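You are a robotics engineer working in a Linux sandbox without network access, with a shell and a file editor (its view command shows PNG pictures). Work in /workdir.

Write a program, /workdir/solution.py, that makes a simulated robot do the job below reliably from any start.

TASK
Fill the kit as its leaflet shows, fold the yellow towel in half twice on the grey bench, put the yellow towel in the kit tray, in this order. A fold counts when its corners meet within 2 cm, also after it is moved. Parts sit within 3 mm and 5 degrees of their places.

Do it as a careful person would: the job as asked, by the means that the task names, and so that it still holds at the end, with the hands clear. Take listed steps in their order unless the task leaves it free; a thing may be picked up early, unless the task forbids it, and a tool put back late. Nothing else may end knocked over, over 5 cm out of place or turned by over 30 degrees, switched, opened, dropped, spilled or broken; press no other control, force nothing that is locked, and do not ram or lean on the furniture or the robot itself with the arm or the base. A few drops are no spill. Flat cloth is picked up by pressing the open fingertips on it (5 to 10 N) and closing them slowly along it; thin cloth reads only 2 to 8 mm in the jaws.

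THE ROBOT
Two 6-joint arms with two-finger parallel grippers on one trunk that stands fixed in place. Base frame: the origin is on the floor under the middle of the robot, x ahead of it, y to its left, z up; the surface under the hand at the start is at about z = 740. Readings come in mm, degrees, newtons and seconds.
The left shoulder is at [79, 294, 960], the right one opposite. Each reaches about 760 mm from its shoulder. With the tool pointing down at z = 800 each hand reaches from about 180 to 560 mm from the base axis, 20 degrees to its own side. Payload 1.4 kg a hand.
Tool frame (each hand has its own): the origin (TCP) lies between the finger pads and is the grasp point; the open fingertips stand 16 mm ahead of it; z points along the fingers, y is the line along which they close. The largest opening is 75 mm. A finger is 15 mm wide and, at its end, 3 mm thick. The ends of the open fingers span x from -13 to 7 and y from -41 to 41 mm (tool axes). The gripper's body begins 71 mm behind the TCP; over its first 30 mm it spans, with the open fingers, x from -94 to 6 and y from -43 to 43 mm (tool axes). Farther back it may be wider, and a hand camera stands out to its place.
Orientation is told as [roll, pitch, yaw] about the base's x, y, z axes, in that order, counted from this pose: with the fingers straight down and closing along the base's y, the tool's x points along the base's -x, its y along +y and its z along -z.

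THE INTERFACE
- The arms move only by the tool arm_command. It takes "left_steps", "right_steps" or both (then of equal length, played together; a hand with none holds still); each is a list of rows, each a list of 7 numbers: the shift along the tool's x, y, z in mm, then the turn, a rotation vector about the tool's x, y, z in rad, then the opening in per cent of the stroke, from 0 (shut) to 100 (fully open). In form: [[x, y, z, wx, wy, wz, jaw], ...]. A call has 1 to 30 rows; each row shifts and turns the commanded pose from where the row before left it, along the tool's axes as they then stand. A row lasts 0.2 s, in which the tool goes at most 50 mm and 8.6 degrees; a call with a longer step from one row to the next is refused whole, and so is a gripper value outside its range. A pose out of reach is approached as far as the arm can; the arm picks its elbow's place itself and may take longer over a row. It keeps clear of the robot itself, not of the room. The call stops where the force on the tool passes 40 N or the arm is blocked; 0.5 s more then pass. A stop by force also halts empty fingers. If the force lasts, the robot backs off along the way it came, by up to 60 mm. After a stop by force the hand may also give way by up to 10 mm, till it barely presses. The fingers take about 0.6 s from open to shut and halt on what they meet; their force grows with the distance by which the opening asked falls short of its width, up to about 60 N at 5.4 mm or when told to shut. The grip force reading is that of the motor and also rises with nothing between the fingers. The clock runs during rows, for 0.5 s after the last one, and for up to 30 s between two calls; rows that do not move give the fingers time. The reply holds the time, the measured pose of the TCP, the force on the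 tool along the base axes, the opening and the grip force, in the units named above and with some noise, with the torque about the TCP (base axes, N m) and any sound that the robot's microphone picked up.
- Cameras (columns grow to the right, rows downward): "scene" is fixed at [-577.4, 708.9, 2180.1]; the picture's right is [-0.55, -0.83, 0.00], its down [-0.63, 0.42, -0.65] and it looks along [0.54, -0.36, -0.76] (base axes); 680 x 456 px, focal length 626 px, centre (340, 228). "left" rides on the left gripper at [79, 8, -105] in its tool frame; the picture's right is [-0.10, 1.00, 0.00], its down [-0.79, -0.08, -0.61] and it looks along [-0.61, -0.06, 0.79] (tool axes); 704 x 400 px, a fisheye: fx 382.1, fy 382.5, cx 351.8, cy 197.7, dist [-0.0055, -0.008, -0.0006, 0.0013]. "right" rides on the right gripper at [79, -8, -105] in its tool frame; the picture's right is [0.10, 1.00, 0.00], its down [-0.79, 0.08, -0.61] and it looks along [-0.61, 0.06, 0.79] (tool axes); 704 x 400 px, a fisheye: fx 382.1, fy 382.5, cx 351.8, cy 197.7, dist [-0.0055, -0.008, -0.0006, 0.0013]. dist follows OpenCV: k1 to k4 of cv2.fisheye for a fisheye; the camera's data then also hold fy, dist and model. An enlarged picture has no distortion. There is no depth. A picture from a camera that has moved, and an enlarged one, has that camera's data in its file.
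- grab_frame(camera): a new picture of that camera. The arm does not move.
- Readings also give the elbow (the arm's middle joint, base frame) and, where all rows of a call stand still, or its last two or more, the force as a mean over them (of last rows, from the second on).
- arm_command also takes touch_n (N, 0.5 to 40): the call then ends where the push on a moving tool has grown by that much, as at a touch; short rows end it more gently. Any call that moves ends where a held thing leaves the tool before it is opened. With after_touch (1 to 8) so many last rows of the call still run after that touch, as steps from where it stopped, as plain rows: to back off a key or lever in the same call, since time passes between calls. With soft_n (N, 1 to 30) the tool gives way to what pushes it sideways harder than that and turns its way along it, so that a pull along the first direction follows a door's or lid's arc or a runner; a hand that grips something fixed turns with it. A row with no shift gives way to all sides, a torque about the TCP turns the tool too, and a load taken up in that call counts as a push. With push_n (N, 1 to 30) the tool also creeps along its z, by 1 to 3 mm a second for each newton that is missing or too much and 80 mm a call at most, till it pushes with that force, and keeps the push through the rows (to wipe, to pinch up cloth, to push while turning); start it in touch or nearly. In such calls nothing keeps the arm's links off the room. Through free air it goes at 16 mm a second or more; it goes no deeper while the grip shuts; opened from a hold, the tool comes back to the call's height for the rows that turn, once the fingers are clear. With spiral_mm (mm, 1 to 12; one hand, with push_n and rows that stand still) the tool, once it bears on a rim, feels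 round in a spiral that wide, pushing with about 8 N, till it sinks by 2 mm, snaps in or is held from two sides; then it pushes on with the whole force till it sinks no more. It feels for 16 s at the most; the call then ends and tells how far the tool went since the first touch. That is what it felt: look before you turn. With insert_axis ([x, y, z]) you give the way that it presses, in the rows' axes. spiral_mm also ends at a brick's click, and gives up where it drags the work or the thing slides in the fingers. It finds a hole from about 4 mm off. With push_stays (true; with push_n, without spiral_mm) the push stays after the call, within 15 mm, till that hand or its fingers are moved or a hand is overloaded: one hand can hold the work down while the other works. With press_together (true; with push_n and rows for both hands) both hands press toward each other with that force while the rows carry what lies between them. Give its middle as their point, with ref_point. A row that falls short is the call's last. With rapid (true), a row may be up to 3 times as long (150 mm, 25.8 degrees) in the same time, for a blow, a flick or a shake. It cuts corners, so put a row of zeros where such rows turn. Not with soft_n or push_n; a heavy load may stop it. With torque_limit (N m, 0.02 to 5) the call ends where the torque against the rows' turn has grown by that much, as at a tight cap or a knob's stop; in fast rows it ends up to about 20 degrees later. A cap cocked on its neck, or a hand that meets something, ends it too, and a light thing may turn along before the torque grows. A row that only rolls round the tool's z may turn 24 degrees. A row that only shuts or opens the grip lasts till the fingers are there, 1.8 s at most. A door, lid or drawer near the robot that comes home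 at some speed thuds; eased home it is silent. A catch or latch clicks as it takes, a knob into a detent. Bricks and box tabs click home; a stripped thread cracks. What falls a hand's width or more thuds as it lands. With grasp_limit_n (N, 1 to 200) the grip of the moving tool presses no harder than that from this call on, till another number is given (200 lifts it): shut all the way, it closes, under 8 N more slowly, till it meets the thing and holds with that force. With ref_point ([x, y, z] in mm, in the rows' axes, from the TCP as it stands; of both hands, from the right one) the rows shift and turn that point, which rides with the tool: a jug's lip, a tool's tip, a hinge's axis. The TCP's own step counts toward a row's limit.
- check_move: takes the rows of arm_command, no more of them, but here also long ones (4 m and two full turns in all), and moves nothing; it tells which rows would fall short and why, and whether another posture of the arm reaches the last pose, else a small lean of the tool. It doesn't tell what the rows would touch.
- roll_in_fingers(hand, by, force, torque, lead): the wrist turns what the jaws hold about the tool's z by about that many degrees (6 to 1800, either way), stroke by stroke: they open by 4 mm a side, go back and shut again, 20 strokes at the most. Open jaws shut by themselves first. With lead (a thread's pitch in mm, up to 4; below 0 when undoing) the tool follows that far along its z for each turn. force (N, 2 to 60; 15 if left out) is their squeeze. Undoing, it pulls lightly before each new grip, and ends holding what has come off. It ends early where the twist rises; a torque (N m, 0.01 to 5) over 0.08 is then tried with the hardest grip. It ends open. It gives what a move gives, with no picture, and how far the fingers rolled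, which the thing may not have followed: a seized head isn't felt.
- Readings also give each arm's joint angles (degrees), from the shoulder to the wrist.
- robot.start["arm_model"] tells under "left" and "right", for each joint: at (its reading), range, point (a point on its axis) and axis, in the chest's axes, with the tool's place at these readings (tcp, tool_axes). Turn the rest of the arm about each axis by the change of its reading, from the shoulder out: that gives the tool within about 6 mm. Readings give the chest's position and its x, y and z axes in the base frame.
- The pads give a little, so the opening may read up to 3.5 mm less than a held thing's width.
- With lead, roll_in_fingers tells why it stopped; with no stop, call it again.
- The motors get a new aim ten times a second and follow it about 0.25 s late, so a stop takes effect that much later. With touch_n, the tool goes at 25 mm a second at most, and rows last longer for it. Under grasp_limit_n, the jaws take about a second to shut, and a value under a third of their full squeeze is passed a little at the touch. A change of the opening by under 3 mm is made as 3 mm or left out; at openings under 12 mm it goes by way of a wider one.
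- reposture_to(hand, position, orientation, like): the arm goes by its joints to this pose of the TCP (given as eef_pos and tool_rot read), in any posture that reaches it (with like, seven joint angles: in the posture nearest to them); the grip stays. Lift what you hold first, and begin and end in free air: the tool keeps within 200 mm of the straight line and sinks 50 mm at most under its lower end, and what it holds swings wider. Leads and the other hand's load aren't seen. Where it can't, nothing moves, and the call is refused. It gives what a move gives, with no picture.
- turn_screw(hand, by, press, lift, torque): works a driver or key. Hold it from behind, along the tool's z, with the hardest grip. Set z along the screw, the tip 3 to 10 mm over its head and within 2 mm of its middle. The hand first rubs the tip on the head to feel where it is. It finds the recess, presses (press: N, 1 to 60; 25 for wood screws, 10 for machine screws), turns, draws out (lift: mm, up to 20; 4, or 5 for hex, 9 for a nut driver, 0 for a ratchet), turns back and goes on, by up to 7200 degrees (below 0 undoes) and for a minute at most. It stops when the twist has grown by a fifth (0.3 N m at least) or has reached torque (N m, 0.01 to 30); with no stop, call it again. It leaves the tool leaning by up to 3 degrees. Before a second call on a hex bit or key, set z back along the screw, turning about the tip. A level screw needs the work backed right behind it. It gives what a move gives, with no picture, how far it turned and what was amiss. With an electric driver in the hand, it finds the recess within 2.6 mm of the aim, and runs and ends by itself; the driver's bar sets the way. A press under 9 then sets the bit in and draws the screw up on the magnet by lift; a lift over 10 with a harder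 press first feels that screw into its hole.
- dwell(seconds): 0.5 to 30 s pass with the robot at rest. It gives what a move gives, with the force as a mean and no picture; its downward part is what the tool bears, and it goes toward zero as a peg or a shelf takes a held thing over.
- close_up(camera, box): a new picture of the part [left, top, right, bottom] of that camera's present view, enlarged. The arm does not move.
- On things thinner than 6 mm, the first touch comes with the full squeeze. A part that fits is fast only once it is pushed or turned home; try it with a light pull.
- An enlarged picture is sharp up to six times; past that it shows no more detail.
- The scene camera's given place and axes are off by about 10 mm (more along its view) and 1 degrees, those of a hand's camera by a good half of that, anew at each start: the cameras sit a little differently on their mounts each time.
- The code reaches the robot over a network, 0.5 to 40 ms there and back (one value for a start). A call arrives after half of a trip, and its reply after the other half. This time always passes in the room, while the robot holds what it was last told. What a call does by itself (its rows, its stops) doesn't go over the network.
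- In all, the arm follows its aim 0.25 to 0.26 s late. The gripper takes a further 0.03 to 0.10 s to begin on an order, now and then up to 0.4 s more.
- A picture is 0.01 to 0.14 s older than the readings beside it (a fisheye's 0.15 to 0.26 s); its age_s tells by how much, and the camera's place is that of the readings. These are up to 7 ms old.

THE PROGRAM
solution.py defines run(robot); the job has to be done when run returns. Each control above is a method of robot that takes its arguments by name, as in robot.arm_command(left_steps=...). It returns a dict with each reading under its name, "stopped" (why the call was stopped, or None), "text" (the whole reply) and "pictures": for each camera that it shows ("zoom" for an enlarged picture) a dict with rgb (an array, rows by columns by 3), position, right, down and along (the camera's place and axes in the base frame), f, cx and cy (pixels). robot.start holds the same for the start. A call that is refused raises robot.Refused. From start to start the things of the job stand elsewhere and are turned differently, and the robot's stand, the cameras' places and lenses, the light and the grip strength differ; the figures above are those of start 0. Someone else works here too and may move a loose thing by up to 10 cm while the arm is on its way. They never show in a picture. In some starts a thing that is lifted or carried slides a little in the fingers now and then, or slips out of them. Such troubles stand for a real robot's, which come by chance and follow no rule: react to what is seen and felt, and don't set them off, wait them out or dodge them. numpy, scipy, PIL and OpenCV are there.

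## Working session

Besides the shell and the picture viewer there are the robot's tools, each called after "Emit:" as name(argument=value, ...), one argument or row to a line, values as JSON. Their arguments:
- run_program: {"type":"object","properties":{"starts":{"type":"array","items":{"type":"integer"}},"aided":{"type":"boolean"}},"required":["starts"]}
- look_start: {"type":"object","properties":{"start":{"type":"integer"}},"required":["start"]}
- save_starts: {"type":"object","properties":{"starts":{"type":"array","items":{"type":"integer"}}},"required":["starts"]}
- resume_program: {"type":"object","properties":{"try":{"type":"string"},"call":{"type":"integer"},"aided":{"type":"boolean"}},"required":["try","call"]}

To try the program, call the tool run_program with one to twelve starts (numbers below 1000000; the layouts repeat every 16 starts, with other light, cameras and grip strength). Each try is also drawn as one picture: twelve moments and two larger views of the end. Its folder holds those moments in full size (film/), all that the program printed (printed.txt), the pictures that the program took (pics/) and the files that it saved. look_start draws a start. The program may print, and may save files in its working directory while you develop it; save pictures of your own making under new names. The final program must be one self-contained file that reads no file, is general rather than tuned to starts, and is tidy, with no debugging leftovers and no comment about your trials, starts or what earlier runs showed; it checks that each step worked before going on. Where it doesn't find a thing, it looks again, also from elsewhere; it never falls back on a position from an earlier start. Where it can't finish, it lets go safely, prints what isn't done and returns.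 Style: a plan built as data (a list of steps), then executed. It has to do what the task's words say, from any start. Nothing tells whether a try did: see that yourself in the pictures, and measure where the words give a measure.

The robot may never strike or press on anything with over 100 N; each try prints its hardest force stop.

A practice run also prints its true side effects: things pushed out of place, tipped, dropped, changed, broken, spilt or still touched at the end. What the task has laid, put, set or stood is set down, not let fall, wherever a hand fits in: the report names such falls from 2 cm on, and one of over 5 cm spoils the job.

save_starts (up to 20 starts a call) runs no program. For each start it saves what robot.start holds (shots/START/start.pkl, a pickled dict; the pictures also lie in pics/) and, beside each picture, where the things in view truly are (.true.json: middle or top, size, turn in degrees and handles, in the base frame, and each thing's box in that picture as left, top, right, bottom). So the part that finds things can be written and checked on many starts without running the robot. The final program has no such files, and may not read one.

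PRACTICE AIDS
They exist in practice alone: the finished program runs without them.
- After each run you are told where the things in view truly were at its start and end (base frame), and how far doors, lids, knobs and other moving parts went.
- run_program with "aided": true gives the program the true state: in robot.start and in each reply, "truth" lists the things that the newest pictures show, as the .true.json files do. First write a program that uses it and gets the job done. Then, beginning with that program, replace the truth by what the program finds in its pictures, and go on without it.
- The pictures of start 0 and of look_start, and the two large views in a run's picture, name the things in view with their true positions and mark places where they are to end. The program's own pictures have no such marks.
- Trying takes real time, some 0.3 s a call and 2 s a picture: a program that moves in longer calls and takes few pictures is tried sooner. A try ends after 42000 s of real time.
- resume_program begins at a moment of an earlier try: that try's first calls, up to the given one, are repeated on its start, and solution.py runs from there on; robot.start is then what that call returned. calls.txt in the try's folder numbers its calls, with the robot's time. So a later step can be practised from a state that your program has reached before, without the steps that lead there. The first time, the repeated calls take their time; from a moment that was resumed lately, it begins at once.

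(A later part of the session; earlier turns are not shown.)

```bash
cd /workdir && cat src/a_base.py
```

```text
"""Fill the printing kit, fold the yellow towel twice and lay it in the kit tray.

Lengths are in mm. Places are given in the bench frame: its origin lies on the bench under the
middle of the tray as first found, x points to the tray's empty bay, y to the left and z up.
"""
import copy
import itertools
import re
from collections import Counter
from dataclasses import dataclass
from typing import Callable

import cv2
import numpy as np
from scipy import ndimage
from scipy.optimize import least_squares, linear_sum_assignment
from scipy.spatial.transform import Rotation

HANDS = ("left", "right")
BENCH_HEIGHT = 740.0
STROKE = 75.0
FINGERTIP = 16.0
LONGEST_ROW = (49.0, 8.4)
UP = np.array([0.0, 0.0, 1.0])
FINGERS_DOWN = np.diag([-1.0, 1.0, -1.0])


class Failure(Exception):
    """A step that could not be done."""


# ---------------------------------------------------------------- geometry

def turn(vector):
    return Rotation.from_rotvec(vector).as_matrix()


def turn_vector(matrix):
    return Rotation.from_matrix(matrix).as_rotvec()


def yawed(degrees):
    return turn(np.radians(degrees) * UP)


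def pose(position, axes=np.eye(3)):
    result = np.zeros(np.broadcast_shapes(np.shape(position)[:-1], axes.shape[:-2]) + (4, 4))
    result[..., :3, :3], result[..., :3, 3], result[..., 3, 3] = axes, position, 1
    return result


def twist(values):
    """The pose made of a shift and a rotation vector in degrees."""
    return pose(values[:3], turn(np.radians(values[3:])))


def inverse(frame):
    return np.linalg.inv(frame)


def apply(frame, points):
    return np.asarray(points, float) @ frame[:3, :3].T + frame[:3, 3]


def apply_each(frames, points):
    return points @ np.swapaxes(frames[..., :3, :3], -1, -2) + frames[..., None, :3, 3]


def shifted(frame, shift):
    return pose(shift) @ frame


def at_height(frame, z):
    return shifted(frame, (z - frame[2, 3]) * UP)


def blend(first, second, share):
    axes = first[:3, :3] @ turn(share * turn_vector(first[:3, :3].T @ second[:3, :3]))
    return pose(first[:3, 3] + share * (second[:3, 3] - first[:3, 3]), axes)


def gap(first, second):
    """Distance and angle (degrees) between two poses."""
    step = inverse(first) @ second
    return length(step[:3, 3]), np.degrees(length(turn_vector(step[:3, :3])))


def length(vector):
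    return np.linalg.norm(vector, axis=-1)


def unit(vector):
    return vector / (length(vector)[..., None] + 1e-12)


def outside(*excesses):
    """Distance from a box, given how far a point lies beyond each pair of its faces."""
    excess = np.stack(np.broadcast_arrays(*excesses), -1)
    return length(np.maximum(excess, 0)) + np.minimum(excess.max(-1), 0)


def left_of(vector):
    return np.stack([-vector[..., 1], vector[..., 0]], -1)


def heading(vector):
    return np.degrees(np.arctan2(vector[..., 1], vector[..., 0]))


def toward(degrees):
    return np.stack([np.cos(np.radians(degrees)), np.sin(np.radians(degrees))], -1)


def wrapped(degrees, period=360):
    return (degrees + period / 2) % period - period / 2


def raised(xy, z=0.0):
    xy = np.asarray(xy, float)[..., :2]
    return np.concatenate([xy, np.full(xy.shape[:-1] + (1,), z)], -1)


def levelled(frame):
    """The frame as it would stand upright on the bench."""
    return pose(raised(frame[:3, 3]), yawed(heading(frame[:3, 0])))


def grid(low, high, step):
    xs, ys = (np.arange(a, b + step / 2, step) for a, b in zip(low, high))
    return np.stack(np.meshgrid(xs, ys, indexing="ij"), -1)


def hand_axes(yaw, lean=0.0, roll=0.0):
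    """Fingers down, closing across `yaw`; they lean toward `yaw` and roll toward its left."""
    angles = np.stack(np.broadcast_arrays(yaw, roll, np.negative(lean)), -1)
    return Rotation.from_euler("ZXY", angles, degrees=True).as_matrix() @ FINGERS_DOWN


# ---------------------------------------------------------------- cameras

def sample(image, pixels):
    pixels = np.asarray(pixels, np.float32)
    rows = pixels.reshape(-1, 1, 2) if pixels.ndim == 2 else pixels
    values = cv2.remap(image, rows[..., 0], rows[..., 1], cv2.INTER_LINEAR)
    return values[:, 0] if pixels.ndim == 2 else values


def gripper_hulls(opening, back=58):
    """Corner points of both fingers and of their rail, in the tool frame."""
    inner = opening / 2
    finger = np.array([[7, inner, 16], [7, inner + 3, 16], [-13, inner, 16], [-13, inner + 3, 16],
                       [7, inner, -52], [7, inner + 28, -52], [-back, inner, -52], [-back, inner + 28, -52]])
    half = max(inner + 28, 45)
    rail = np.array(list(itertools.product((7, -94), np.linspace(-half, half, 5), (-56, -100))))
    return [finger, finger * [1, -1, 1], rail]


class View:
    """A picture with its lens and its camera's pose."""

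    def __init__(self, picture, frame=None):
        axes = np.array([picture["right"], picture["down"], picture["along"]]).T
        self.read_frame = pose(picture["position"], turn(turn_vector(axes)))
        self.frame = self.read_frame if frame is None else frame
        self.rgb = np.asarray(picture["rgb"], np.uint8)
        self.size = np.array(self.rgb.shape[1::-1])
        self.focal = np.array([picture["f"], picture.get("fy", picture["f"])])
        self.centre = np.array([picture["cx"], picture["cy"]]) - 0.5
        self.fisheye = np.r_[picture["dist"][::-1], 1] if picture.get("model") == "fisheye" else None
        self.clear = np.ones(self.rgb.shape[:2], np.float32)

    @property
    def eye(self):
        return self.frame[:3, 3]

    def pixels(self, local):
        """Pixels of points given in the camera's own axes."""
        if self.fisheye is None:
            return local[..., :2] / np.maximum(local[..., 2:], 1.0) * self.focal + self.centre
        angle = np.arctan2(length(local[..., :2]), local[..., 2])[..., None]
        return unit(local[..., :2]) * angle * np.polyval(self.fisheye, angle ** 2) * self.focal + self.centre

    def project(self, points):
        return self.pixels(apply(inverse(self.frame), points))

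    def rays(self, pixels):
        flat = (np.asarray(pixels, float) - self.centre) / self.focal
        radius = length(flat)[..., None]
        angle = np.arctan(radius)
        for _ in range(0 if self.fisheye is None else 6):
            angle = radius / np.polyval(self.fisheye, angle ** 2)
        return np.concatenate([unit(flat) * np.sin(angle), np.cos(angle)], -1) @ self.frame[:3, :3].T

    def onto(self, pixels, z):
        rays = self.rays(pixels)
        return self.eye + rays * (z - self.eye[2]) / np.minimum(rays[..., 2:], -1e-3)

    def hide(self, points, margin):
        """Mark the outline of these points as hidden."""
        hull = cv2.convexHull(np.clip(self.project(points), -9000, 9000).astype(np.int32))
        cv2.fillConvexPoly(self.clear, hull, 0)
        cv2.polylines(self.clear, [hull], True, 0, max(1, int(2 * margin)))

    def colours(self, points):
        """The colour seen at each point, and whether the point is in plain view."""
        pixels = self.project(points)
        return sample(self.rgb, pixels), sample(self.clear, pixels) > 0.99


# ---------------------------------------------------------------- arms

class Arm:
    """Kinematics of one arm, with the errors of its readings as learnt from its camera.

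    Angles are those of the six moving joints in radians, counted from a straight, level arm.
    """

    JOINTS = [0, 1, 3, 4, 5, 6]
    # Expected size of the errors: stand (mm, degrees), joints 2 to 6, camera mount, sag.
    ERROR_SIZE = np.array([60, 60, 4, 0.5, 0.5, 10, 0.5, 0.7, 3, 3, 3, 6, 6, 6, 0.5, 0.5, 0.5,
                           0.4, 0.4, 0.4, 0.3])
    USUAL_SAG = np.array([0.4, -0.2, 0.9, 0.4])
    STIFFNESS = np.array([80, 80, 80, 10, 10, 10]) * 1000.0
    FRICTION = np.radians([0.15, 0.4, 0.35, 0.28, 0.1, 0.2])
    # Balls (tool frame x, y, z, radius) that the robot keeps off its own body.
    GUARD = np.array([[x, side * y, z, radius] for side in (-1, 1) for x, y, z, radius in (
        (-9, 3, 4, 32), (-80, 27, -65, 27), (-5, 35, -58, 21), (-94, 18, -97, 8),
        (91, 9, -127, 12), (-45, 0, -168, 35))])
    # Radii of the same balls, of the wrist's two motors and of the arm behind them, that the two arms keep apart.
    BALL_RADII = np.array([15, 9, 9, 12, 17, 43] * 2 + [42, 53] + [40] * 4 + [55] * 3)

    def __init__(self, hand, start):
        model = start["arm_model"][hand]
        chest = np.array(start["chest position"])
        points = np.array(model["point"])[self.JOINTS] + chest
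        tool = pose(model["tcp"] + chest, turn(turn_vector(np.array(model["tool_axes"]).T)))
        wrist = points[5] + tool[:3, 2] * ((points[4] - points[5]) @ tool[:3, 2])
        self.hand = hand
        self.pivot = raised(points[0], points[1][2])
        self.links = length(np.diff([self.pivot, *points[1:4], wrist], axis=0))
        self.wrist = apply(inverse(tool), wrist)
        mirrored = -np.sign(model["axis"][0][2])
        travel = np.radians(np.array(model["range"]).T - model["at"])[:, self.JOINTS]
        self.limits = self.inverse_kinematics(tool) + np.sort(travel * [mirrored, 1, 1, 1, mirrored, mirrored], 0)
        self.lens = View(start["pictures"][hand])
        self.jaw = STROKE
        self.note(start)
        self.forget_command()
        self.read_mount = inverse(self.read_tool) @ self.lens.read_frame
        self.rough_stand = pose(-BENCH_HEIGHT * UP)
        self.set_errors(np.zeros(len(self.ERROR_SIZE)))
        self.calibrated = False

    def note(self, reply):
        if self.hand + "_eef_pos" in reply:
            axes = Rotation.from_euler("xyz", reply[self.hand + "_tool_rot"], degrees=True).as_matrix()
            self.read_tool = pose(reply[self.hand + "_eef_pos"], axes @ FINGERS_DOWN)
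            self.width, self.squeeze = reply[self.hand + "_width"], reply[self.hand + "_grip_force"]

    def forget_command(self):
        self.command, self.lead = self.read_tool, np.zeros(6)

    def rows_through(self, tools, openings):
        """Command rows through these poses, one each; every joint is led by as much as friction holds it back."""
        commands, last = [self.command], self.inverse_kinematics(self.command) - self.lead
        for angles in self.allowed(self.angles_for(np.array(tools))):
            self.lead, last = np.clip(self.lead + 4 * (angles - last), -self.FRICTION, self.FRICTION), angles
            command = self.forward_kinematics(angles + self.lead)
            commands.append(blend(commands[-1], command, 1 / max(1, *np.divide(gap(commands[-1], command), LONGEST_ROW))))
        self.command = commands[-1]
        steps = inverse(commands[:-1]) @ commands[1:]
        jaws = np.broadcast_to(openings, len(tools)) * 100 / STROKE
        rows = np.c_[steps[:, :3, 3], turn_vector(steps[:, :3, :3]), np.clip(jaws, 0, 100)]
        return np.where(abs(rows) < 1e-8, 0, rows)

    def set_errors(self, errors):
        self.errors = errors
        self.stand = self.rough_stand @ pose(self.pivot) @ twist(errors[:6]) @ pose(-self.pivot)
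        self.offsets = np.radians(np.r_[0, errors[6:11]])
        self.mount = self.read_mount @ twist(errors[11:17])
        self.sag = np.radians(self.USUAL_SAG + errors[17:])

    def inverse_kinematics(self, tool):
        wrist = tool[..., :3, :3] @ self.wrist + tool[..., :3, 3] - self.pivot
        azimuth = np.arctan2(wrist[..., 1], wrist[..., 0])
        axes = turn(-azimuth[..., None] * UP) @ tool[..., :3, :3] @ FINGERS_DOWN
        pitch = np.arctan2(axes[..., 0, 2], axes[..., 2, 2]) + np.pi / 2
        offset, upper, fore, hand = self.links
        out = length(wrist[..., :2]) - offset - hand * np.cos(pitch)
        down = -wrist[..., 2] - hand * np.sin(pitch)
        elbow = np.arccos(np.clip((out ** 2 + down ** 2 - upper ** 2 - fore ** 2) / (2 * upper * fore), -1, 1))
        shoulder = np.arctan2(down, out) - np.arctan2(fore * np.sin(elbow), upper + fore * np.cos(elbow))
        return np.stack([-azimuth, shoulder, elbow, pitch - shoulder - elbow,
                         -np.arcsin(np.clip(axes[..., 1, 2], -1, 1)),
                         np.arctan2(axes[..., 1, 0], axes[..., 1, 1])], -1)

    def forward_kinematics(self, angles):
        slopes = np.cumsum(angles[..., 1:4], -1)
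        out, down = self.links[0] + np.cos(slopes) @ self.links[1:], np.sin(slopes) @ self.links[1:]
        wrist = np.stack([out * np.cos(angles[..., 0]), -out * np.sin(angles[..., 0]), -down], -1)
        hand = Rotation.from_euler("YXZ", np.concatenate([slopes[..., 2:] - np.pi / 2, angles[..., 4:]], -1))
        axes = turn(-angles[..., :1] * UP) @ hand.as_matrix() @ FINGERS_DOWN
        return pose(self.pivot + wrist - axes @ self.wrist, axes)

    def deviation(self, angles):
        """True joint angles less the read ones."""
        levers = np.cos(np.cumsum(angles[..., 1:4], -1))
        side, pitch = angles[..., 4], angles[..., 1:4].sum(-1)
        loads = np.stack([levers @ [1, 0.7, 0.3] - 1, levers[..., 1:] @ [1, 0.4] - 1,
                          levers[..., 2] * (0.4 + 0.6 * np.cos(side)), -np.sin(side) * np.sin(pitch)], -1)
        result = np.zeros_like(angles) + self.offsets
        result[..., 1:5] += self.sag * loads
        return result

    def true_pose(self, read_tool):
        angles = self.inverse_kinematics(read_tool)
        return self.stand @ self.forward_kinematics(angles + self.deviation(angles))

    def angles_for(self, tool):
        """The joint readings at which the tool truly has this pose."""
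        angles = self.inverse_kinematics(inverse(self.stand) @ tool)
        return angles - self.deviation(angles - self.deviation(angles))

    def allowed(self, angles):
        """The nearest angles that keep off the joints' ends and off a stretched elbow."""
        return np.clip(angles, self.limits[0] + np.radians([1, 1, 22, 1, 1, 1]), self.limits[1] - np.radians(1))

    def slack(self, tool):
        """Degrees left to the nearest joint limit or to a stretched elbow; negative out of reach."""
        angles = self.angles_for(np.asarray(tool))
        room = np.minimum(angles - self.limits[0], self.limits[1] - angles).min(-1)
        return np.degrees(np.minimum(room, angles[..., 2] - np.radians(16)))

    def body_room(self, tool):
        """Distance of the hand from the robot's own platform, shoulders and mast."""
        x, y, z = np.moveaxis(apply_each(inverse(self.stand) @ tool, self.GUARD[:, :3]), -1, 0)
        platform = outside(x - 158, abs(y) - 432, abs(z - 828) - 33)
        shoulders = outside(np.hypot(x - 60, abs(y) - 300) - 55, abs(z - 920) - 60)
        return (np.min([platform, shoulders, np.hypot(x, y) - 60], 0) - self.GUARD[:, 3]).min(-1)

    def balls(self, tools):
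        """The middles of the balls that cover the hand and the arm, for each tool pose."""
        angles = self.angles_for(tools)
        slopes = np.cumsum(angles[:, 1:4], -1)
        slopes = np.c_[slopes, slopes[:, 2] - np.pi / 2]
        stations = np.subtract.outer([4, 2.15, 1.8, 1.6, 1.4, 1.2, 1, 0.75, 0.5], np.arange(4))
        links = (np.r_[self.links[1:], 64] * np.clip(stations, 0, 1)).T
        out, down = self.links[0] + np.cos(slopes) @ links, np.sin(slopes) @ links
        forearm = np.stack([out * np.cos(angles[:, :1]), -out * np.sin(angles[:, :1]), -down], -1)
        return np.concatenate([apply_each(tools, self.GUARD[:, :3]), apply(self.stand, self.pivot + forearm)], 1)

    def preloaded(self, tool, force):
        """The pose to aim at so that the fingertips, held at `tool`, exert this force."""
        angles = self.angles_for(tool)
        tips = self.true_pose(self.forward_kinematics(angles + 1e-4 * np.eye(7, 6))) @ [0, 0, FINGERTIP, 1]
        torques = (tips[:6, :3] - tips[6, :3]) @ force / 1e-4
        return self.true_pose(self.forward_kinematics(angles + torques / self.STIFFNESS))

    @property
    def tool(self):
        return self.true_pose(self.read_tool)

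    @property
    def aim(self):
        """Where the tool was last sent."""
        return self.true_pose(self.forward_kinematics(self.inverse_kinematics(self.command) - self.lead))

    @property
    def shoulder(self):
        return apply(self.stand, self.pivot)

    def bearing(self, point):
        return heading(np.asarray(point)[..., :2] - self.shoulder[:2])

    def outline(self, opening):
        """Points on the outside of the hand and its camera, in the tool frame."""
        camera = self.mount[:3, 3] + np.array(list(itertools.product((-18, 22), (-20, 20), (-24, 8))))
        wrist = self.wrist + np.array(list(itertools.product((-55, 55), (-55, 55), (0,))))
        return np.vstack(gripper_hulls(opening) + [camera, wrist])

    def joint_path(self, tools):
        """Poses a row apart that lead through these poses with the joints turning evenly."""
        corners = self.allowed(self.angles_for(np.array(tools)))
        angles = np.vstack([np.linspace(*ends, 200) for ends in zip(corners, corners[1:])])
        fine = self.true_pose(self.forward_kinematics(angles))
        steps = inverse(fine[:-1]) @ fine[1:]
        effort = np.cumsum(np.maximum(length(steps[:, :3, 3]) / 38, length(turn_vector(steps[:, :3, :3])) / 0.11))
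        return fine[1:][np.searchsorted(effort, np.linspace(0, effort[-1], int(effort[-1]) + 2)[1:])]

    def calibrate(self, sightings):
        """Fit the errors to pairs of read and true camera poses; returns each pair's misfit."""
        read, true = (np.array(frames) for frames in zip(*sightings))
        if len(sightings) == 1:
            self.rough_stand = levelled(true[0]) @ inverse(levelled(read[0])) @ pose(-BENCH_HEIGHT * UP)
        ahead = pose([0, 0, 220])

        def misfits(errors):
            self.set_errors(errors)
            off = inverse(true @ ahead) @ self.true_pose(read @ inverse(self.read_mount)) @ self.mount @ ahead
            return np.c_[off[:, :3, 3] / 0.5, np.degrees(turn_vector(off[:, :3, :3])) / 0.15]

        def residuals(errors):
            return np.r_[misfits(errors).ravel(), errors / self.ERROR_SIZE]

        best = least_squares(residuals, self.errors, x_scale=self.ERROR_SIZE, method="lm", ftol=1e-4)
        return np.sqrt(np.mean(misfits(best.x) ** 2, 1))


def arms_apart(first, second):
    """The room between two arms, each given with its tool poses, for every pair of poses."""
    ones, others = (arm.balls(tools) for arm, tools in (first, second))
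    distances = length(ones[:, None, :, None] - others[:, None])
    return (distances - np.add.outer(Arm.BALL_RADII, Arm.BALL_RADII)).min((2, 3))


class Rig:
    """Moves the arms and takes pictures, all in the bench frame."""

    def __init__(self, robot):
        self.robot = robot
        self.left, self.right = self.arms = [Arm(hand, robot.start) for hand in HANDS]

    def other(self, arm):
        return self.right if arm is self.left else self.left

    def call(self, control, **arguments):
        reply = getattr(self.robot, control)(**arguments)
        for arm in self.arms:
            arm.note(reply)
        return reply

    def play(self, rows, **options):
        """Send rows for one or both arms; returns why they were stopped, if they were."""
        steps = {arm.hand + "_steps": values.tolist() for arm, values in rows.items()}
        reply = self.call("arm_command", **steps, **options)
        for arm, values in rows.items():
            arm.jaw = values[-1, 6] * STROKE / 100
            if reply["stopped"] or f"{arm.hand} hand out of reach" in reply["text"]:
                arm.forget_command()
        return reply["stopped"]

    def follow(self, paths, openings=None, **options):
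        """Take each arm through its poses, a row each; cloth that brushes off the fingers does not end the move."""
        done, count = 0, max(map(len, paths.values()))
        jaws = openings or {arm: [arm.jaw] * count for arm in paths}
        while done < count:
            part = slice(done, done + 30)
            stopped = self.play({arm: arm.rows_through(paths[arm][part], jaws[arm][part]) for arm in paths}, **options)
            loss = re.search(r"row (\d+).*left the tool", stopped or "")
            if stopped and not loss:
                return
            done += max(int(loss[1]) - 1, 1) if loss else 30

    def move(self, paths, step=39.0, rest=0, **options):
        """Take each arm in straight lines through its poses, the arms keeping time."""
        corners = {arm: [arm.aim, *path] for arm, path in paths.items()}
        fine = {arm: [] for arm in paths}
        for k in range(max(map(len, paths.values()))):
            spans = np.array([gap(*path[k:k + 2]) for path in corners.values()])
            count = max(1, int(np.ceil((spans / [step, 6.5]).max())))
            for arm, path in corners.items():
                fine[arm] += [blend(*path[k:k + 2], (i + 1) / count) for i in range(count)]
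        self.follow({arm: path + path[-1:] * rest for arm, path in fine.items()}, **options)

    def settle(self, goals, tolerance=1.5, tries=3):
        """Make up for what friction leaves undone."""
        for _ in range(tries):
            misses = {arm: (goal - arm.tool)[:3, 3] for arm, goal in goals.items()}
            SETTLE.append(round(float(max(map(length, misses.values()))), 1))
            if max(map(length, misses.values())) <= tolerance:
                return
            self.move({arm: [shifted(arm.aim, 0.7 * miss)] for arm, miss in misses.items()}, step=3, rest=1)

    def set_jaws(self, openings, **options):
        self.play({arm: np.array([[0] * 6 + [100 * openings[arm] / STROKE]] * 2) for arm in openings}, **options)

    def bear_down(self, arms, newtons):
        """Press on what the hands touch with this force."""
        self.move({arm: [arm.preloaded(arm.tool, -newtons * UP)] for arm in arms}, step=6, rest=1)

    def look(self, arm, at=None):
        """A picture from the hand's camera, enlarged round the points `at` if given."""
        if at is None:
            picture = self.call("grab_frame", camera=arm.hand)["pictures"][arm.hand]
        else:
            pixels = arm.lens.pixels(apply(inverse(arm.tool @ arm.mount), at))
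            low = np.clip(pixels.min(0), 0, arm.lens.size - 40)
            high = np.clip(pixels.max(0), low + 40, arm.lens.size)
            box = [int(value) for value in (*low, *high)]
            picture = self.call("close_up", camera=arm.hand, box=box)["pictures"]["zoom"]
        view = View(picture)
        view.frame = arm.tool @ arm.mount @ inverse(arm.read_tool @ arm.read_mount) @ view.read_frame
        for hull in gripper_hulls(arm.width):
            view.hide(apply(arm.tool, hull), view.focal[0] * (0.02 if arm.calibrated else 0.06))
        return view
```

```bash
cd /workdir && cat src/g_towel.py dev/dbg.py
```

```text
# ---------------------------------------------------------------- seeing the towel

TOWEL_SIDES = (315.0, 335.0)
TOWEL_SIDE, TOWEL_DIAGONAL = np.mean(TOWEL_SIDES), np.hypot(*TOWEL_SIDES)
CELL = 2.0


@dataclass
class Corner:
    """A corner of an outline: its tip, where its two sides would meet, their angle and the heading that halves it."""

    tip: np.ndarray
    apex: np.ndarray
    angle: float
    inward: float

    @property
    def bluntness(self):
        return float((self.tip - self.apex) @ toward(self.inward))

    @property
    def doubt(self):
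        """How unlike one of the towel's own corners it is."""
        return abs(self.angle - 88) / (15 if self.angle > 88 else 30) + max(self.bluntness - 6, 0) / 5


class Shape:
    """The towel's outline on the bench: points a cell apart, running anticlockwise, and its share of the open towel's area."""

    def __init__(self, mask, origin, trailing, convex, ignored):
        self.trailing = trailing
        contours = cv2.findContours(np.uint8(mask), cv2.RETR_EXTERNAL, cv2.CHAIN_APPROX_NONE)[0]
        contour = max(contours, key=cv2.contourArea)
        contour = cv2.convexHull(contour, clockwise=True) if convex else contour
        points = origin + CELL * contour[:, 0, ::-1]
        run = np.cumsum(length(points - np.roll(points, 1, 0)))
        points = [np.interp(np.arange(0, run[-1], CELL), run, axis, period=run[-1]) for axis in points.T]
        self.points = ndimage.gaussian_filter1d(points, 1.2, mode="wrap").T
        self.free = ~ndimage.maximum_filter(ignored, 7)[tuple(np.int32((self.points - origin) / CELL).T)]
        self.share = cv2.contourArea(contour) * (CELL / TOWEL_SIDE) ** 2

    def depth(self, points):
        """How far inside the outline each point lies."""
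        return np.array([cv2.pointPolygonTest(np.float32(self.points), point, True) for point in points.tolist()])

    def chords(self, inset):
        """Pairs of places along the trailing rim, those first that span the longest straight piece of it.

        Cloth that has hung and been trailed ends in its own hems on that side, never in a crease.
        """
        places = grid(self.points.min(0), self.points.max(0), 3).reshape(-1, 2)
        places, chords = places[self.depth(places) > inset], []
        for outward, slack in itertools.product(self.trailing + np.arange(-76, 77, 4), (8, 20, 40, 70) if len(places) else ()):
            rim = places[places @ toward(outward) > (places @ toward(outward)).max() - slack]
            ends = rim[np.argmax(rim @ toward(outward + np.array([-65, 65])).T, 0)]
            span, depths = length(ends[1] - ends[0]), self.depth(np.linspace(*ends, 20)) - inset
            if span > 105:
                chords.append((min(span, 840 - 2 * span) - 2.5 * depths.max() + depths.min(), ends))
        return [ends for _, ends in sorted(chords, key=lambda chord: -chord[0])]

    def corners(self):
        def chord(first, last):
            return unit(np.roll(self.points, -last, 0) - np.roll(self.points, -first, 0))

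        bend = wrapped(heading(chord(0, 14)) - heading(chord(-14, 0)))
        corners = []
        for k in np.flatnonzero((bend > 28) & (bend == ndimage.maximum_filter1d(bend, 31, mode="wrap"))):
            near, before, after = np.roll(self.points, 12 - k, 0)[:25], chord(-28, -12)[k], chord(12, 28)[k]
            angle = 180 - wrapped(heading(after) - heading(before))
            inward = heading(after) + angle / 2
            apex = near[0] + before * np.linalg.lstsq(np.c_[before, after], near[-1] - near[0], rcond=0.1)[0][0]
            corners.append(Corner(near[np.argmin(near @ toward(inward))], apex, angle, inward))
        return corners

    def quadrangle(self):
        """The corners of the outline's rectangle, anticlockwise from the right end of the crease."""
        frame, size, _ = self.rectangle()
        apexes = apply(frame, raised(size / 2 * [[-1, -1], [1, -1], [1, 1], [-1, 1]]))[:, :2]
        return [Corner(self.points[np.argmin(self.points @ toward(inward))], apex, 90, inward)
                for apex, inward in zip(apexes, heading(frame[:3, 0]) + np.arange(45, 360, 90))]

    def rectangle(self):
        """The rectangle along the outline's sides: its frame, its size and how far the outline strays from it."""
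        middle, size, yaw = cv2.minAreaRect(np.float32(self.points))

        def strays(values):
            x, y, _ = apply(inverse(pose(raised(values[:2]), yawed(values[2]))), raised(self.points[self.free])).T
            return outside((abs(x) if self.free.all() else x) - values[3] / 2, abs(y) - values[4] / 2)

        usual = self.trailing + wrapped(yaw - self.trailing, 90)
        size = size[::-1] if round((yaw - usual) / 90) % 2 else size
        best = least_squares(strays, [*middle, usual, *size], loss="cauchy", f_scale=2.0).x
        return pose(raised(best[:2]), yawed(best[2])), best[3:], abs(strays(best)).max()


def local_mean(values, mask, spread):
    weights = cv2.GaussianBlur(np.float32(mask), (0, 0), spread / CELL)
    return cv2.GaussianBlur(np.float32(values * mask), (0, 0), spread / CELL) / (weights + 1e-9)


def towel_cells(work, view, cells, steepness):
    """Which cells of the bench this picture shows, and which of them the towel covers."""
    for order, frame in known_frames(work, None).items():
        view.hide(body_points(order.kind, frame, 3), 2)
    for arm in work.arms:
        for hull in gripper_hulls(arm.width) + [arm.outline(0)[-12:-4]]:
            if apply(inverse(view.frame) @ arm.tool, hull)[:, 2].min() > 40:
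                view.hide(apply(arm.tool, hull), 6)
        for middle in arm.balls(arm.tool[None])[0, -7:]:
            if apply(inverse(view.frame), middle)[2] > 70:
                view.hide(middle + 55 * np.r_[view.frame[:3, :2].T, -view.frame[:3, :2].T], 6)
    pixels, picture = view.project(cells), balanced(work, view)
    colours = sample(picture, pixels)
    seen = (sample(view.clear, pixels) > 0.99) & (unit(view.eye - cells)[..., 2] > steepness)
    seen &= work.leaflet_room(cells) > 4
    view.hide(tray_box(work.tray), 3)
    on_bench = seen & (sample(view.clear, pixels) > 0.99)
    saturation = length(chroma(colours)) * seen
    dyed = on_bench & (saturation > 0.55 * np.median(np.r_[saturation[on_bench & (saturation > 0.33)], 0.6]))
    dyed = cv2.morphologyEx(np.uint8(dyed), cv2.MORPH_OPEN, np.ones((3, 3))) > 0
    away = ndimage.distance_transform_edt(~dyed) * CELL
    red, green, blue = np.moveaxis(colours, -1, 0)
    white = np.zeros_like(dyed)
    for channel, brightest in zip((green, blue), picture.max((0, 1))[1:]):
        bench = local_mean(channel, on_bench & (away > 12), 20)
        white |= on_bench & (away < 22) & (channel > np.clip((bench + brightest) / 2, 1.06 * bench, 1.22 * bench))
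    # The tray's wood is yellowish too, but pale where it is lit.
    yellowness = np.maximum(green - blue, red - green) * seen
    in_tray = ~on_bench & (yellowness > 0.62 * np.median(np.r_[yellowness[yellowness > 0.5], [0.8] * 500]))
    return seen, dyed | white | in_tray


def see_towel(work, level=2.0, convex=False, beyond=None):
    """Look at the towel from above, first where it is expected, till all its outline is seen.

    With the frame `beyond` the right hand stays where it is, and only the cloth ahead of that frame counts.
    """
    cells = raised(grid(*BENCH + [[4], [-4]], CELL), level)
    ignored = np.zeros(cells.shape[:2], bool) if beyond is None else apply(inverse(beyond), cells)[..., 0] < 0
    unknown = (work.leaflet_room(cells) > 12) & (parts_room(work, cells, None) > 40) & ~ignored
    mask, votes = np.zeros(cells.shape[:2], bool), np.zeros(cells.shape[:2])
    wanted = work.towel_area
    for _ in range(10):
        wanted = wanted[work.random.permutation(len(wanted))[:80]]
        arm = work.left
        if beyond is None:
            arm = min(work.arms, key=lambda arm: length(wanted.mean(0) + [0, 200, 0] - arm.shoulder))
            work.park(work.other(arm))
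        if not work.face(arm, wanted, border=14, within=650, steepness=0.72).any() and mask.any():
            break
        work.tag = 'towel'
        seen, cloth = towel_cells(work, work.look(arm), cells, 0.55)
        votes, unknown = votes + 2 * cloth - seen, unknown & ~seen
        mask = ndimage.binary_fill_holes(ndimage.binary_closing(votes > 0, iterations=2)) & ~ignored
        labels, _ = ndimage.label(ndimage.binary_opening(mask, iterations=2))
        sizes = np.bincount(labels.ravel(), minlength=2)[1:] * CELL ** 2
        mask = (labels == np.argmax(sizes) + 1) & (sizes.max() > 2500)
        away = ndimage.distance_transform_edt(~mask) * CELL * mask.any()
        if (unknown & ~mask & (away < 7)).sum() < 10:
            break
        wanted = cells[unknown & (away < 70)]
    if not mask.any():
        raise Failure("the towel is nowhere to be seen")
    work.towel = Shape(mask, cells[0, 0, :2], work.towel_trailing, convex, ignored)
    work.towel_area = cells[(away > 10) & (away < 20)]
    VIEWS[-1].update(shape=work.towel.points)
    show(work)

import pickle, time
np.set_printoptions(precision=1,suppress=True,linewidth=200)
_T0=time.time()
def log(*a):
    import re
    t=' '.join(map(str,a));t=re.sub(r'np\.\w+|array|, dtype=\w+|[()]','',t);t=re.sub(r'(\.\d\d)\d+',r'\1',t);t=re.sub(r' +',' ',t).replace('[ ','[').replace(' ]',']')
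    with open('out.txt','a') as f:print(f'{getattr(Rig,"n",0)}:',t,file=f)
_call=Rig.call;Rig.n=0;SETTLE=[];Rig.truth={};VIEWS=[]
def _dcall(self,control,**k):
    r=_call(self,control,**k);Rig.n+=1;self.last=r
    for t in r.get('truth') or []:
        if 'centre' in t:Rig.truth[t['name']]=t
    if r.get('stopped') and 'touch' not in str(r['stopped']):log('STOP',r['stopped'])
    if 'out of reach' in r.get('text',''):log('REACH',[l[:11]+l[56:190] for l in r['text'].split('\n') if 'out of reach' in l],*([[np.degrees(a.angles_for(a.aim)).round() for a in self.arms],arms_apart(*[(a,a.aim[None]) for a in self.arms])] if 'other arm' in r['text'] else []))
    return r
Rig.call=_dcall
_look=Rig.look
def _dlook(self,arm,at=None):
    v=_look(self,arm,at);d=dict(v.__dict__);d['clear']=(v.clear>0);VIEWS.append(dict(view=d,n=Rig.n,hand=arm.hand,tool=arm.tool,width=arm.width,truth=dict(Rig.truth),T0=getattr(Rig,'T0',None),tag=getattr(self,'tag','')));return v
Rig.look=_dlook
def save_state(w,f='state.pkl'):
    pickle.dump(dict(arms=[(a.rough_stand,a.errors) for a in w.arms],truth=Rig.truth,extra={k:v for k,v in w.__dict__.items() if k in('tray','leaflet','bench')}),open(f,'wb'))
def save_views():
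    for v in VIEWS:
        d=v['view'];d['rgb']=cv2.imencode('.jpg',d['rgb'],[cv2.IMWRITE_JPEG_QUALITY,97,cv2.IMWRITE_JPEG_SAMPLING_FACTOR,cv2.IMWRITE_JPEG_SAMPLING_FACTOR_444])[1];d['clear']=cv2.imencode('.png',np.uint8(d['clear']))[1]
    pickle.dump(VIEWS,open('views.pkl','wb'))
def load_state(w,S):
    for a,(r,e) in zip(w.arms,S['arms']):a.rough_stand=r;a.set_errors(e);a.calibrated=True
    w.__dict__.update(S['extra']);Rig.truth.update(S['truth'])
def TT():
    t=Rig.truth['kit tray'];return inverse(pose([*t['centre'][:2],740],yawed(t['yaw']+90)))
import traceback
def guarded(f):
    def run(robot):
        try:f(robot)
        except Failure as e:log('FAILURE',e)
        except Exception:open('out.txt','a').write(traceback.format_exc()[-900:])
        finally:save_views();log('real time',round(time.time()-_T0))
    return run

import os,hashlib
def startup(robot):
    w=Workplace(robot);key=hashlib.md5(robot.start['pictures']['scene']['rgb'][::40,::40].tobytes()[:0]+repr((robot.start['pictures']['scene']['position'],robot.start['left_eef_pos'])).encode()).hexdigest()[:8];f=f'/workdir/dev/cal/{key}.pkl'
    if os.path.exists(f):
        load_state(w,pickle.load(open(f,'rb')));w.set_jaws({a:0 for a in w.arms});w.park(w.left)
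    else:
        find_tray(w)
        for h in HANDS:calibrate_arm(w,h)
        save_state(w,f)
    return w
def C():return apply(Rig.T0,Rig.truth['yellow towel']['own_corners']).round().astype(int) if 'yellow towel' in Rig.truth else np.zeros(0)
def CC():
    c=C()
    if not len(c):return ''
    if np.ptp(c[:,:2],axis=0).max()<60:
        c=c[np.argsort(c[:,2],kind='stable')];return f'{c[0].tolist()} {(c[1:]-c[0]).tolist()} SPREAD {length(c[:,None]-c).max():.0f}'.replace(', ',',')
    return str(c.tolist()).replace(', ',',')
SNAP={}
def snap(w,a,r=50):
    w.tag='end';w.look(a,apply(a.tool,np.array(list(itertools.product((-r*.8,r*.8),(-r,r),(16,))))+[15,0,0]))
def peek(w,p=None,r=200):
    S=View(pickle.load(open(SCENE,'rb'))['pictures']['scene'])
    p=np.mean([apply(a.tool,[0,0,16]) for a in w.arms if not w.is_parked(a)],0) if p is None else p
    c=S.project(apply(inverse(w.right.stand),p));h=r*626/1800
    pic=w.call('close_up',camera='scene',box=[int(c[0]-1.4*h),int(c[1]-h),int(c[0]+1.4*h),int(c[1]+h)])['pictures']['zoom']
    v=View(pic);d=dict(v.__dict__);d['clear']=v.clear>0;VIEWS.append(dict(view=d,n=Rig.n,hand='scene',truth=dict(Rig.truth),T0=Rig.T0,tag='snap'))
SCENE='/workdir/shots/0/start.pkl'
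def full(w,*arms):
    for a in arms:w.tag='snap';w.look(a)
def say(w,t,extra=None):
    log(t,*[f'{a.width}/{a.squeeze}N z{apply(a.tool,[0,0,16])[2]:.0f}' for a in w.arms],CC() if extra is None else [e.round() for e in extra.values()])
    if t in SNAP.get(Rig.k,''):peek(w)
def show(w):
    s=w.towel;f,size,stray=s.rectangle()
    log('shape',round(s.share,2),f[:2,3].round(),round(heading(f[:3,0])),size.round(),round(stray),[round(c.bluntness) for c in s.quadrangle()] if stray<30 else '',CC())
def mark(w):checkpoint(w,Rig.k,'mark')
def _key(r):return '/workdir/dev/cp/%.1f_%.0f_%.0f.pkl'%(r['clock'],*[np.round(sum(r[h+'_eef_pos'])/5) for h in HANDS])
def checkpoint(w,k,name):
    r=w.call('dwell',seconds=.5);rb=w.robot;w.robot=None
    import io,sys
    S=dict(w=_plain(w),n=Rig.n,k=k,truth=Rig.truth,T0=getattr(Rig,'T0',None),pos=r['left_eef_pos']+r['right_eef_pos']);pickle.dump(S,open(_key(r),'wb'));pickle.dump(S,open(f'cp{Rig.n}.pkl','wb'));w.robot=rb;log('CP next',k,name,'t',r['clock'],round(time.time()-_T0))
def _plain(w):
    d=dict(w.__dict__);d.pop('last',0);d.pop('left');d.pop('right');d['arms']=[{**a.__dict__,'lens':{**a.lens.__dict__,'rgb':None,'clear':np.uint8(a.lens.clear)}} for a in w.arms]
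    d['orders']=[o.__dict__ for o in w.orders];d['parts']={w.orders.index(o):p.__dict__ for o,p in w.parts.items()};d['filled']=[w.orders.index(o) for o in w.filled];d['towel']=w.towel and w.towel.__dict__;return d
def _mk(c,d):o=c.__new__(c);o.__dict__.update(d);return o
def _work(d):
    w=_mk(Workplace,d);w.left,w.right=w.arms=[_mk(Arm,{**a,'lens':_mk(View,a['lens'])}) for a in d['arms']];w.orders=[_mk(Part,o) for o in d['orders']]
    w.parts={w.orders[i]:_mk(Part,p) for i,p in d['parts'].items()};w.filled={w.orders[i] for i in d['filled']};w.towel=d['towel'] and _mk(Shape,d['towel']);return w
def restore(robot):
    import glob
    r=robot.start
    if r['clock']==0:
        Rig.truth.update({t['name']:t for t in r.get('truth') or [] if 'centre' in t})
        w=startup(robot)
        if Rig.truth:Rig.T0=TT()
        return w,0
    L=[pickle.load(open(f,'rb')) for f in glob.glob('/workdir/dev/cp/*.pkl') if abs(float(f.split('/')[-1].split('_')[0])-r['clock'])<.35]
    S=min(L,key=lambda S:length(np.subtract(S['pos'],r['left_eef_pos']+r['right_eef_pos'])));w=_work(S['w']);w.robot=robot;[a.note(r) for a in w.arms];Rig.n=S['n'];Rig.truth.update(S['truth']);Rig.T0=S['T0'];return w,S['k']
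def steps(robot,first=None,last=99,fails=99,snaps={}):
    SNAP.update(snaps)
    w,k=restore(robot);k=max(k,3) if first is None else first;L=JOB+TIDYING;F=Counter()
    w.__dict__.setdefault('towel_area',raised(grid([-170,170],[150,550],30)).reshape(-1,3));w.__dict__.setdefault('towel_trailing',0);w.towel and w.towel.__dict__.setdefault('trailing',0);w.__dict__.setdefault('towel_size',np.array([320,335]))
    while k<min(len(L),last):
        s=L[k];Rig.k=k
        try:s.action(w,*s.arguments);k+=1
        except (Failure,robot.Refused) as e:
            log('FAIL',s.task,e);let_go(w);F[s]+=1;k-=s.back
            if F[s]==s.tries or sum(F.values())>=fails:last=0
        checkpoint(w,k,s.action.__name__)
    return w

def rel(f):return str(apply(inverse(f),apply(Rig.T0,Rig.truth['yellow towel']['own_corners'])).round().astype(int).tolist()).replace(', ',',') if 'yellow towel' in Rig.truth else ''
def told(T):return T and [(a.hand[0],round(heading(t[:3,1])-90),round(-np.degrees(np.arcsin(t[2,0])))) for a,t in T.items()]
def tips(w,f):return [apply(inverse(f)@a.tool,16*UP).round() for a in w.arms]
def closeups(w):
    f,size,_=w.towel.rectangle();w.tag='close';a=min(w.arms,key=w.is_parked)
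    w.look(a,apply(f,raised((size/2+25)*[[1,1],[1,-1],[-1,1],[-1,-1]])));VIEWS[-1].update(outline=w.towel.points,k=Rig.k);w.tag=''
    if Rig.k in(16,19):
        q=w.towel.quadrangle()[1];p=raised(q.apex+18*toward(q.inward)+45*np.array([[1,1],[1,-1],[-1,1],[-1,-1]]),5)
        w.face(a,p,within=330,normal=unit(np.r_[-toward(q.inward-30),.9]),steepness=.5);w.tag='slant';w.look(a,p);w.tag='';VIEWS[-1].update(outline=w.towel.points,k=Rig.k)
```

```bash
cd /workdir && sed -n '/^def fold_again/,/^def check_fold/p' src_c17/i_fold.py; cat fl.sh; for d in runs/13[3-7]_*; do grep -H "SPREAD" $d/out.txt | grep -E "hung|laid" | sed -E 's/runs.([0-9]+_start[0-9]+).out.txt:/\1 /; s/[0-9.]+\/[0-9.]+N z[-0-9]+ //g' ; done | awk '{print $1,$2,$3,$NF}' | paste - - | head -80
```

```text
def fold_again(work):
    """Lift the doubled towel by its middle line and lay it down doubled again, the crease toward the tray.

    A pinch on top would catch only the upper layer of the open edge. So the left hand first lifts the crease,
    which raises a ridge through both layers, and the right hand takes that ridge without pressing on it.
    """
    (left, right), (frame, (width, depth), _) = work.arms, work.towel.rectangle()
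    crease, yaw = frame @ pose([-width / 2, 0, 0]), heading(frame[:3, 0])
    tools, cost = cheapest({left: pinches(work, left, apply(crease, [-14, 0, 22]), yaw + 90, yaw),
                            right: pinches(work, right, apply(crease, [width - 60, 0, 22]), yaw + 90, yaw, 27)})
    log('F2', round(cost), told(tools))
    if cost >= IMPOSSIBLE:
        raise Failure("the doubled towel cannot be reached")
    bite, *lift = (shifted(tools[left], crease[:3, :3] @ shift) for shift in ([30, 0, -22], [20, 0, 28], [0, 0, 43]))
    pinch(work, {left: bite})
    work.move({left: lift}, step=8)
    log('tent', tips(work, frame)[0], rel(frame))
    right.jaw = 56
    work.reach(right, eased(work, {right: shifted(tools[right], 85 * UP - 80 * crease[:3, 1])})[right], 120)
    work.move({right: [shifted(tools[right], 50 * UP), tools[right]]}, step=12, rest=1)
    full(work, right)
    clamp(work, [right])
    log('ridge', right.width, tips(work, frame), rel(frame))
    full(work, right)
    if not all(map(holds, work.arms)):
        raise Failure("the fingers did not catch the cloth")
    work.towel_size = np.array([depth / 2, width])
    hanger = Hanger(work, work.arms, yaw + 90)
    hanger.widen(3)
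    hanger.double(ahead(work, 350, -70, 55), depth / 2 - 30, 225, 14, 25)


def change_grip(work):
    """Let go of the folded towel; the right hand slides to the middle of its crease and stays there, open."""
    (left, right), bar = work.arms, pose(np.zeros(3), yawed(work.towel_trailing))
    along, end = bar[:3, 1], apply(left.aim, FINGERTIP * UP)
    work.move({left: [tip_pose(end + 4 * UP, hand_axes(work.towel_trailing - 90, 24))]}, step=8)
    work_jaws(work, [right], 32, right.tool[:3, 3] - 100 * UP)
    distance = (end - right.aim[:3, 3]) @ along + 18 - work.towel_size[1] / 2
    work.move({right: [shifted(right.aim, distance * along)]}, step=5, rest=1)
    say(work, 'slid')
    work.set_jaws({left: 30})
    work.move({left: [shifted(left.aim, x * along + z * UP) for x, z in ((25, 45), (60, 110))]}, step=12)
    work.set_jaws({left: 0})
    say(work, 'alone')
    full(work, right)


def check_fold(work):
#!/bin/bash
# fold logs of runs matching $1, from step $2 up to step $3
cd /workdir; for r in $(ls runs | grep -E "$1"); do echo "== $r"; awk -v a=${2:-11} -v b=${3:-19} '/CP next/{k=$4;next} (k>=a&&k<=b)||k==""' runs/$r/out.txt | grep -v -E " hold |seated|plan seats| take |refind|'jar'| down 1 |left the tool${4:+|$4}" | sed 's/\.\([] ,]\)/\1/g; s/ ,/,/g; s/, /,/g; s/lying end/LE/' | cut -c1-${5:-150}; done
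133_start0 249: hung 284	133_start1 491: hung 339
134_start0 448: hung 48	134_start0 450: laid 33
134_start10 329: hung 19	134_start10 331: laid 27
134_start11 637: hung 295	134_start6 278: hung 38
134_start6 280: laid 20	136_start0 538: hung 50
136_start0 540: laid 37	136_start1 456: hung 54
136_start1 458: laid 18	136_start10 326: hung 38
136_start10 328: laid 53	136_start11 369: hung 37
136_start11 371: laid 32	136_start11 415: hung 157
136_start11 708: hung 30	136_start11 710: laid 16
136_start12 344: hung 286	136_start15 412: hung 41
136_start15 414: laid 31	136_start6 593: hung 37
136_start6 595: laid 14	136_start7 306: hung 33
136_start7 308: laid 11	137_start0 309: hung 78
137_start1 383: hung 46	137_start1 384: laid 26
137_start1 411: hung 97	137_start10 358: hung 34
137_start10 359: laid 37	137_start11 402: hung 42
137_start11 403: laid 46	137_start12 692: hung 60
137_start12 693: laid 64	137_start13 323: hung 55
137_start13 324: laid 64	137_start14 358: hung 30
137_start14 359: laid 32	137_start15 365: hung 32
137_start15 366: laid 32	137_start4 560: hung 21
137_start4 561: laid 26	137_start6 560: hung 57
137_start6 561: laid 46	
```

```bash
cd /workdir && ls -ld --time-style=full-iso src_* | awk '{print $6,substr($7,1,5),$9}' | sort; for d in src_bite src_face src_hem src_mid src_pull src_ridge src_two; do echo "== $d"; diff <(cat src/h*.py src/i*.py | grep -A4 '"""' | grep -E '^\s+("""|[A-Z])' | sort -u) <(cat $d/h*.py $d/i*.py 2>/dev/null| grep -A4 '"""' | grep -E '^\s+("""|[A-Z])' | sort -u) | grep '^>' | grep -i -E "layer|doubl|crease|fold" | cut -c1-170; done
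```

```text
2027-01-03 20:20 src_ridge
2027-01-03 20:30 src_bite
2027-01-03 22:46 src_pull
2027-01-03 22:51 src_face
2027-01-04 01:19 src_hem
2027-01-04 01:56 src_two
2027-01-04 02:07 src_mid
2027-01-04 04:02 src_c15
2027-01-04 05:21 src_c16
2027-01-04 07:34 src_c17
== src_bite
>         """Let go so that the cloth which each hand has gathered unfolds onto the y axis of the frame `end`."""
>     """Fold the doubled towel's near end onto its far end."""
>     """Fold the towel's near edge onto its far edge."""
>     """Raise the folded towel's crease with the left hand, so that the right can take all layers by their faces."""
== src_face
>     """Bite a crease with the left hand and lift it, so that the right can take all layers of an edge by their faces.
>     """Hold the doubled towel's left end down and draw its right end over onto it."""
>     """See that the towel's outline is the rectangle that the last fold should have left."""
== src_hem
>     """Raise the folded towel's crease with the left hand, so that the right can take all layers by their faces."""
>     """See that the towel's outline is the rectangle that the last fold should have left."""
>     """Stroke the upper layer out toward each corner of the frame `end`; the left hand is holding it down."""
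>     """Turn the doubled towel's right end over onto its left end with the left hand, and stroke it flat."""
== src_mid
>     """Lift the doubled towel by its middle and lay it down doubled again, the crease toward the tray.
>     """Open a badly folded towel by lifting its top layer alone, near the open edge."""
>     """Raise the folded towel's crease with the left hand, so that the right can take all layers by their faces."""
>     """See that the towel's outline is the rectangle that the last fold should have left."""
>     A pinch on top catches only the upper layer, so a first pinch at the crease raises a ridge through both.
== src_pull
>     """Hold the doubled towel's left end down, draw its right end over onto it, and stroke it flat."""
>     """Raise the folded towel's crease with the left hand, so that the right can take all layers by their faces."""
>     """See that the towel's outline is the rectangle that the last fold should have left."""
== src_ridge
>         """Let go so that the gathered cloth unfolds onto the y axis of the frame `end`."""
>     """Lift the doubled towel by one end, trail its other end onto the bench, and lay the first on it."""
>     """Lift the towel by its middle line, so that its halves hang together, and lay it down doubled."""
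>     """Take both layers of the folded towel by the end next to the robot, gathering `depth` of it."""
>     """Take the folded towel by its creased side and draw it over the tray's wall into the bay."""
== src_two
>     """Lift the doubled towel by its middle line and lay it down doubled again, the crease toward the tray."""
>     """Raise the folded towel's crease with the left hand, so that the right can take all layers by their faces."""
>     """See that the towel's outline is the rectangle that the last fold should have left."""
>     """Shut the jaws by degrees till they just hold the cloth; a hard squeeze would jam its layers into each other."""
```

```bash
cd /workdir && for d in src_hem src_two src_ridge; do echo "=== $d"; cat $d/i*.py | awk '/^def (fold_again|stroke_out|stroke_flat|smooth_fold)/{p=1} /^def /&&!/^def (fold_again|stroke_out|stroke_flat|smooth_fold)/{p=0} p' | grep -v -E "^\s+(log|say|full)\(|^$" | cut -c1-150; done; ls dev/*.py | tr '\n' ' '; ls dev/*.md dev/*.txt 2>/dev/null
```

```text
=== src_hem
def fold_again(work):
    """Turn the doubled towel's right end over onto its left end with the left hand, and stroke it flat."""
    (left, right), (frame, (width, depth), _) = work.arms, work.towel.rectangle()
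    end, guess = (frame @ pose([0, side * depth / 2, 0], yawed(-90 * side)) for side in (1, -1))
    yaw, line, half = heading(frame[:3, 0]), 15, depth / 2
    tools, cost = cheapest({left: pinches(work, left, apply(guess, [16, -line, 0]), yaw + 90, yaw, 3)})
    if cost >= IMPOSSIBLE:
        raise Failure("the towel's right end cannot be reached")
    hover(work, tools, 60)
    work.tag = ''
    hem = lying_end(work, guess, width, [work.look(left)])
    pinch(work, {left: shifted(tools[left], apply(hem - guess, [0, -line, 0]))}, frame[:3, 3])
    work.expect_towel(end, [-30, -width / 2 - 30], [200, width / 2 + 30])
    work.towel_size = np.array([width, half])
    x, y, _ = apply(inverse(hem) @ left.tool, FINGERTIP * UP)
    arc = []
    for angle in range(160, -1, -20):
        along, up = toward(angle) * [half - x, half - x - 27]
        arc.append(end @ pose([half - along, 6 - y, 10 + up], hand_axes(90, 8 + angle / 15, angle / 4 - 45)))
    work.move({left: [eased(work, {left: tip @ pose(-FINGERTIP * UP)})[left] for tip in arc]}, 15, 2)
    work.settle({left: left.aim}, 2, 2)
    if not has_cloth(left):
        raise Failure("the towel slipped from the fingers")
    pin = apply(end, [half - 34, line, 0])
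    hold_down(work, right, pin)
    work_jaws(work, [left], [12, 18, 18], end[:3, 3] - 500 * UP)
    work.move({left: [shifted(left.tool, x * end[:3, 0] + z * UP) for x, z in ((-45, 18), (-50, 50))]}, step=10)
    for goal in apply(end, [[-25, line, 0], [-20, 20 - width / 2, 0], [-20, width / 2 - 14, 0]]):
        stroke(work, left, pin + 45 * unit(goal - pin), goal)
    rise(work, work.arms)
=== src_two
def fold_again(work):
    """Lift the doubled towel by its middle line and lay it down doubled again, the crease toward the tray."""
    frame, (width, depth), _ = work.towel.rectangle()
    yaw = heading(frame[:3, 0])
    tools = plan_pinch(work, apply(frame, [[16 - width / 2, 0, 0], [width / 2 - 24, 0, 0]]), [yaw + 90] * 2, [yaw] * 2)
    if tools is None:
        raise Failure("the doubled towel cannot be reached")
    hover(work, tools, (58, 42))
    pinch(work, tools)
    work.towel_size = np.array([depth / 2, width])
    hanger = Hanger(work, work.arms, yaw + 90)
    hanger.widen(3)
    hanger.double(ahead(work, 320, 60, -20), depth / 2)
=== src_ridge
def fold_again(work):
    """Lift the doubled towel by one end, trail its other end onto the bench, and lay the first on it."""
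    size, depth = work.towel.rectangle()[1], 46
    hanger, hang = take_near_end(work, depth), size[0] - depth
    end = pose([work.right.shoulder[0] + 435, folding_place(work)[1], 0], yawed(180))
    hanger.go([hanger.frame @ pose([-60, 0, 150]), end @ pose([-70, 0, hang + 28])], rest=5)
    stations = (-62, hang + 11), (60, hang - 27), (100, hang - 52), (160, hang - 132), (110, 98)
    hanger.go([end @ pose([x, 0, z]) for x, z in stations], 20, 2)
    top = apply(hanger.frame, list(itertools.product((-22, 40), np.linspace(-100, 100, 7), (-30, 28))))
    end = lying_end(work, end, size[1], top)
    hanger.put_down(end @ pose([4, -3, 0]), depth)
    work.expect_towel(end, [-30, -110], [200, 110])
dev/dbg.py dev/e1.py dev/e2.py dev/e3.py dev/e4.py dev/e5.py dev/e6.py dev/e7.py dev/e8.py dev/e9.py dev/ed.py dev/ex.py dev/f1.py dev/f2.py dev/fake.py dev/fe.py dev/fe2.py dev/fe3.py dev/fe4.py dev/h1.py dev/h2.py dev/k1.py dev/k2.py dev/k3.py dev/k4.py dev/lib0.py dev/m1.py dev/m10.py dev/m11.py dev/m2.py dev/m3.py dev/m4.py dev/m5.py dev/m6.py dev/m7.py dev/m8.py dev/m9.py dev/mo.py dev/mont.py dev/n1.py dev/n2.py dev/n3.py dev/p1.py dev/pf.py dev/pf2.py dev/pf3.py dev/pf4.py dev/pv.py dev/q1.py dev/q2.py dev/q3.py dev/q4.py dev/q5.py dev/q6.py dev/r1.py dev/r2.py dev/r3.py dev/r4.py dev/r5.py dev/r6.py dev/s1.py dev/sol.py dev/st1.py dev/t1.py dev/t10.py dev/t11.py dev/t12.py dev/t13.py dev/t14.py dev/t15.py dev/t16.py dev/t17.py dev/t2.py dev/t3.py dev/t4.py dev/t5.py dev/t6.py dev/t7.py dev/t8.py dev/t9.py dev/u1.py dev/vc.py dev/vf.py dev/vi.py dev/vis0.py dev/vn.py dev/vq.py dev/vs.py dev/vs0.py dev/vsc.py dev/vt.py dev/vw.py dev/vz.py dev/o.txt
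dev/par.txt
```

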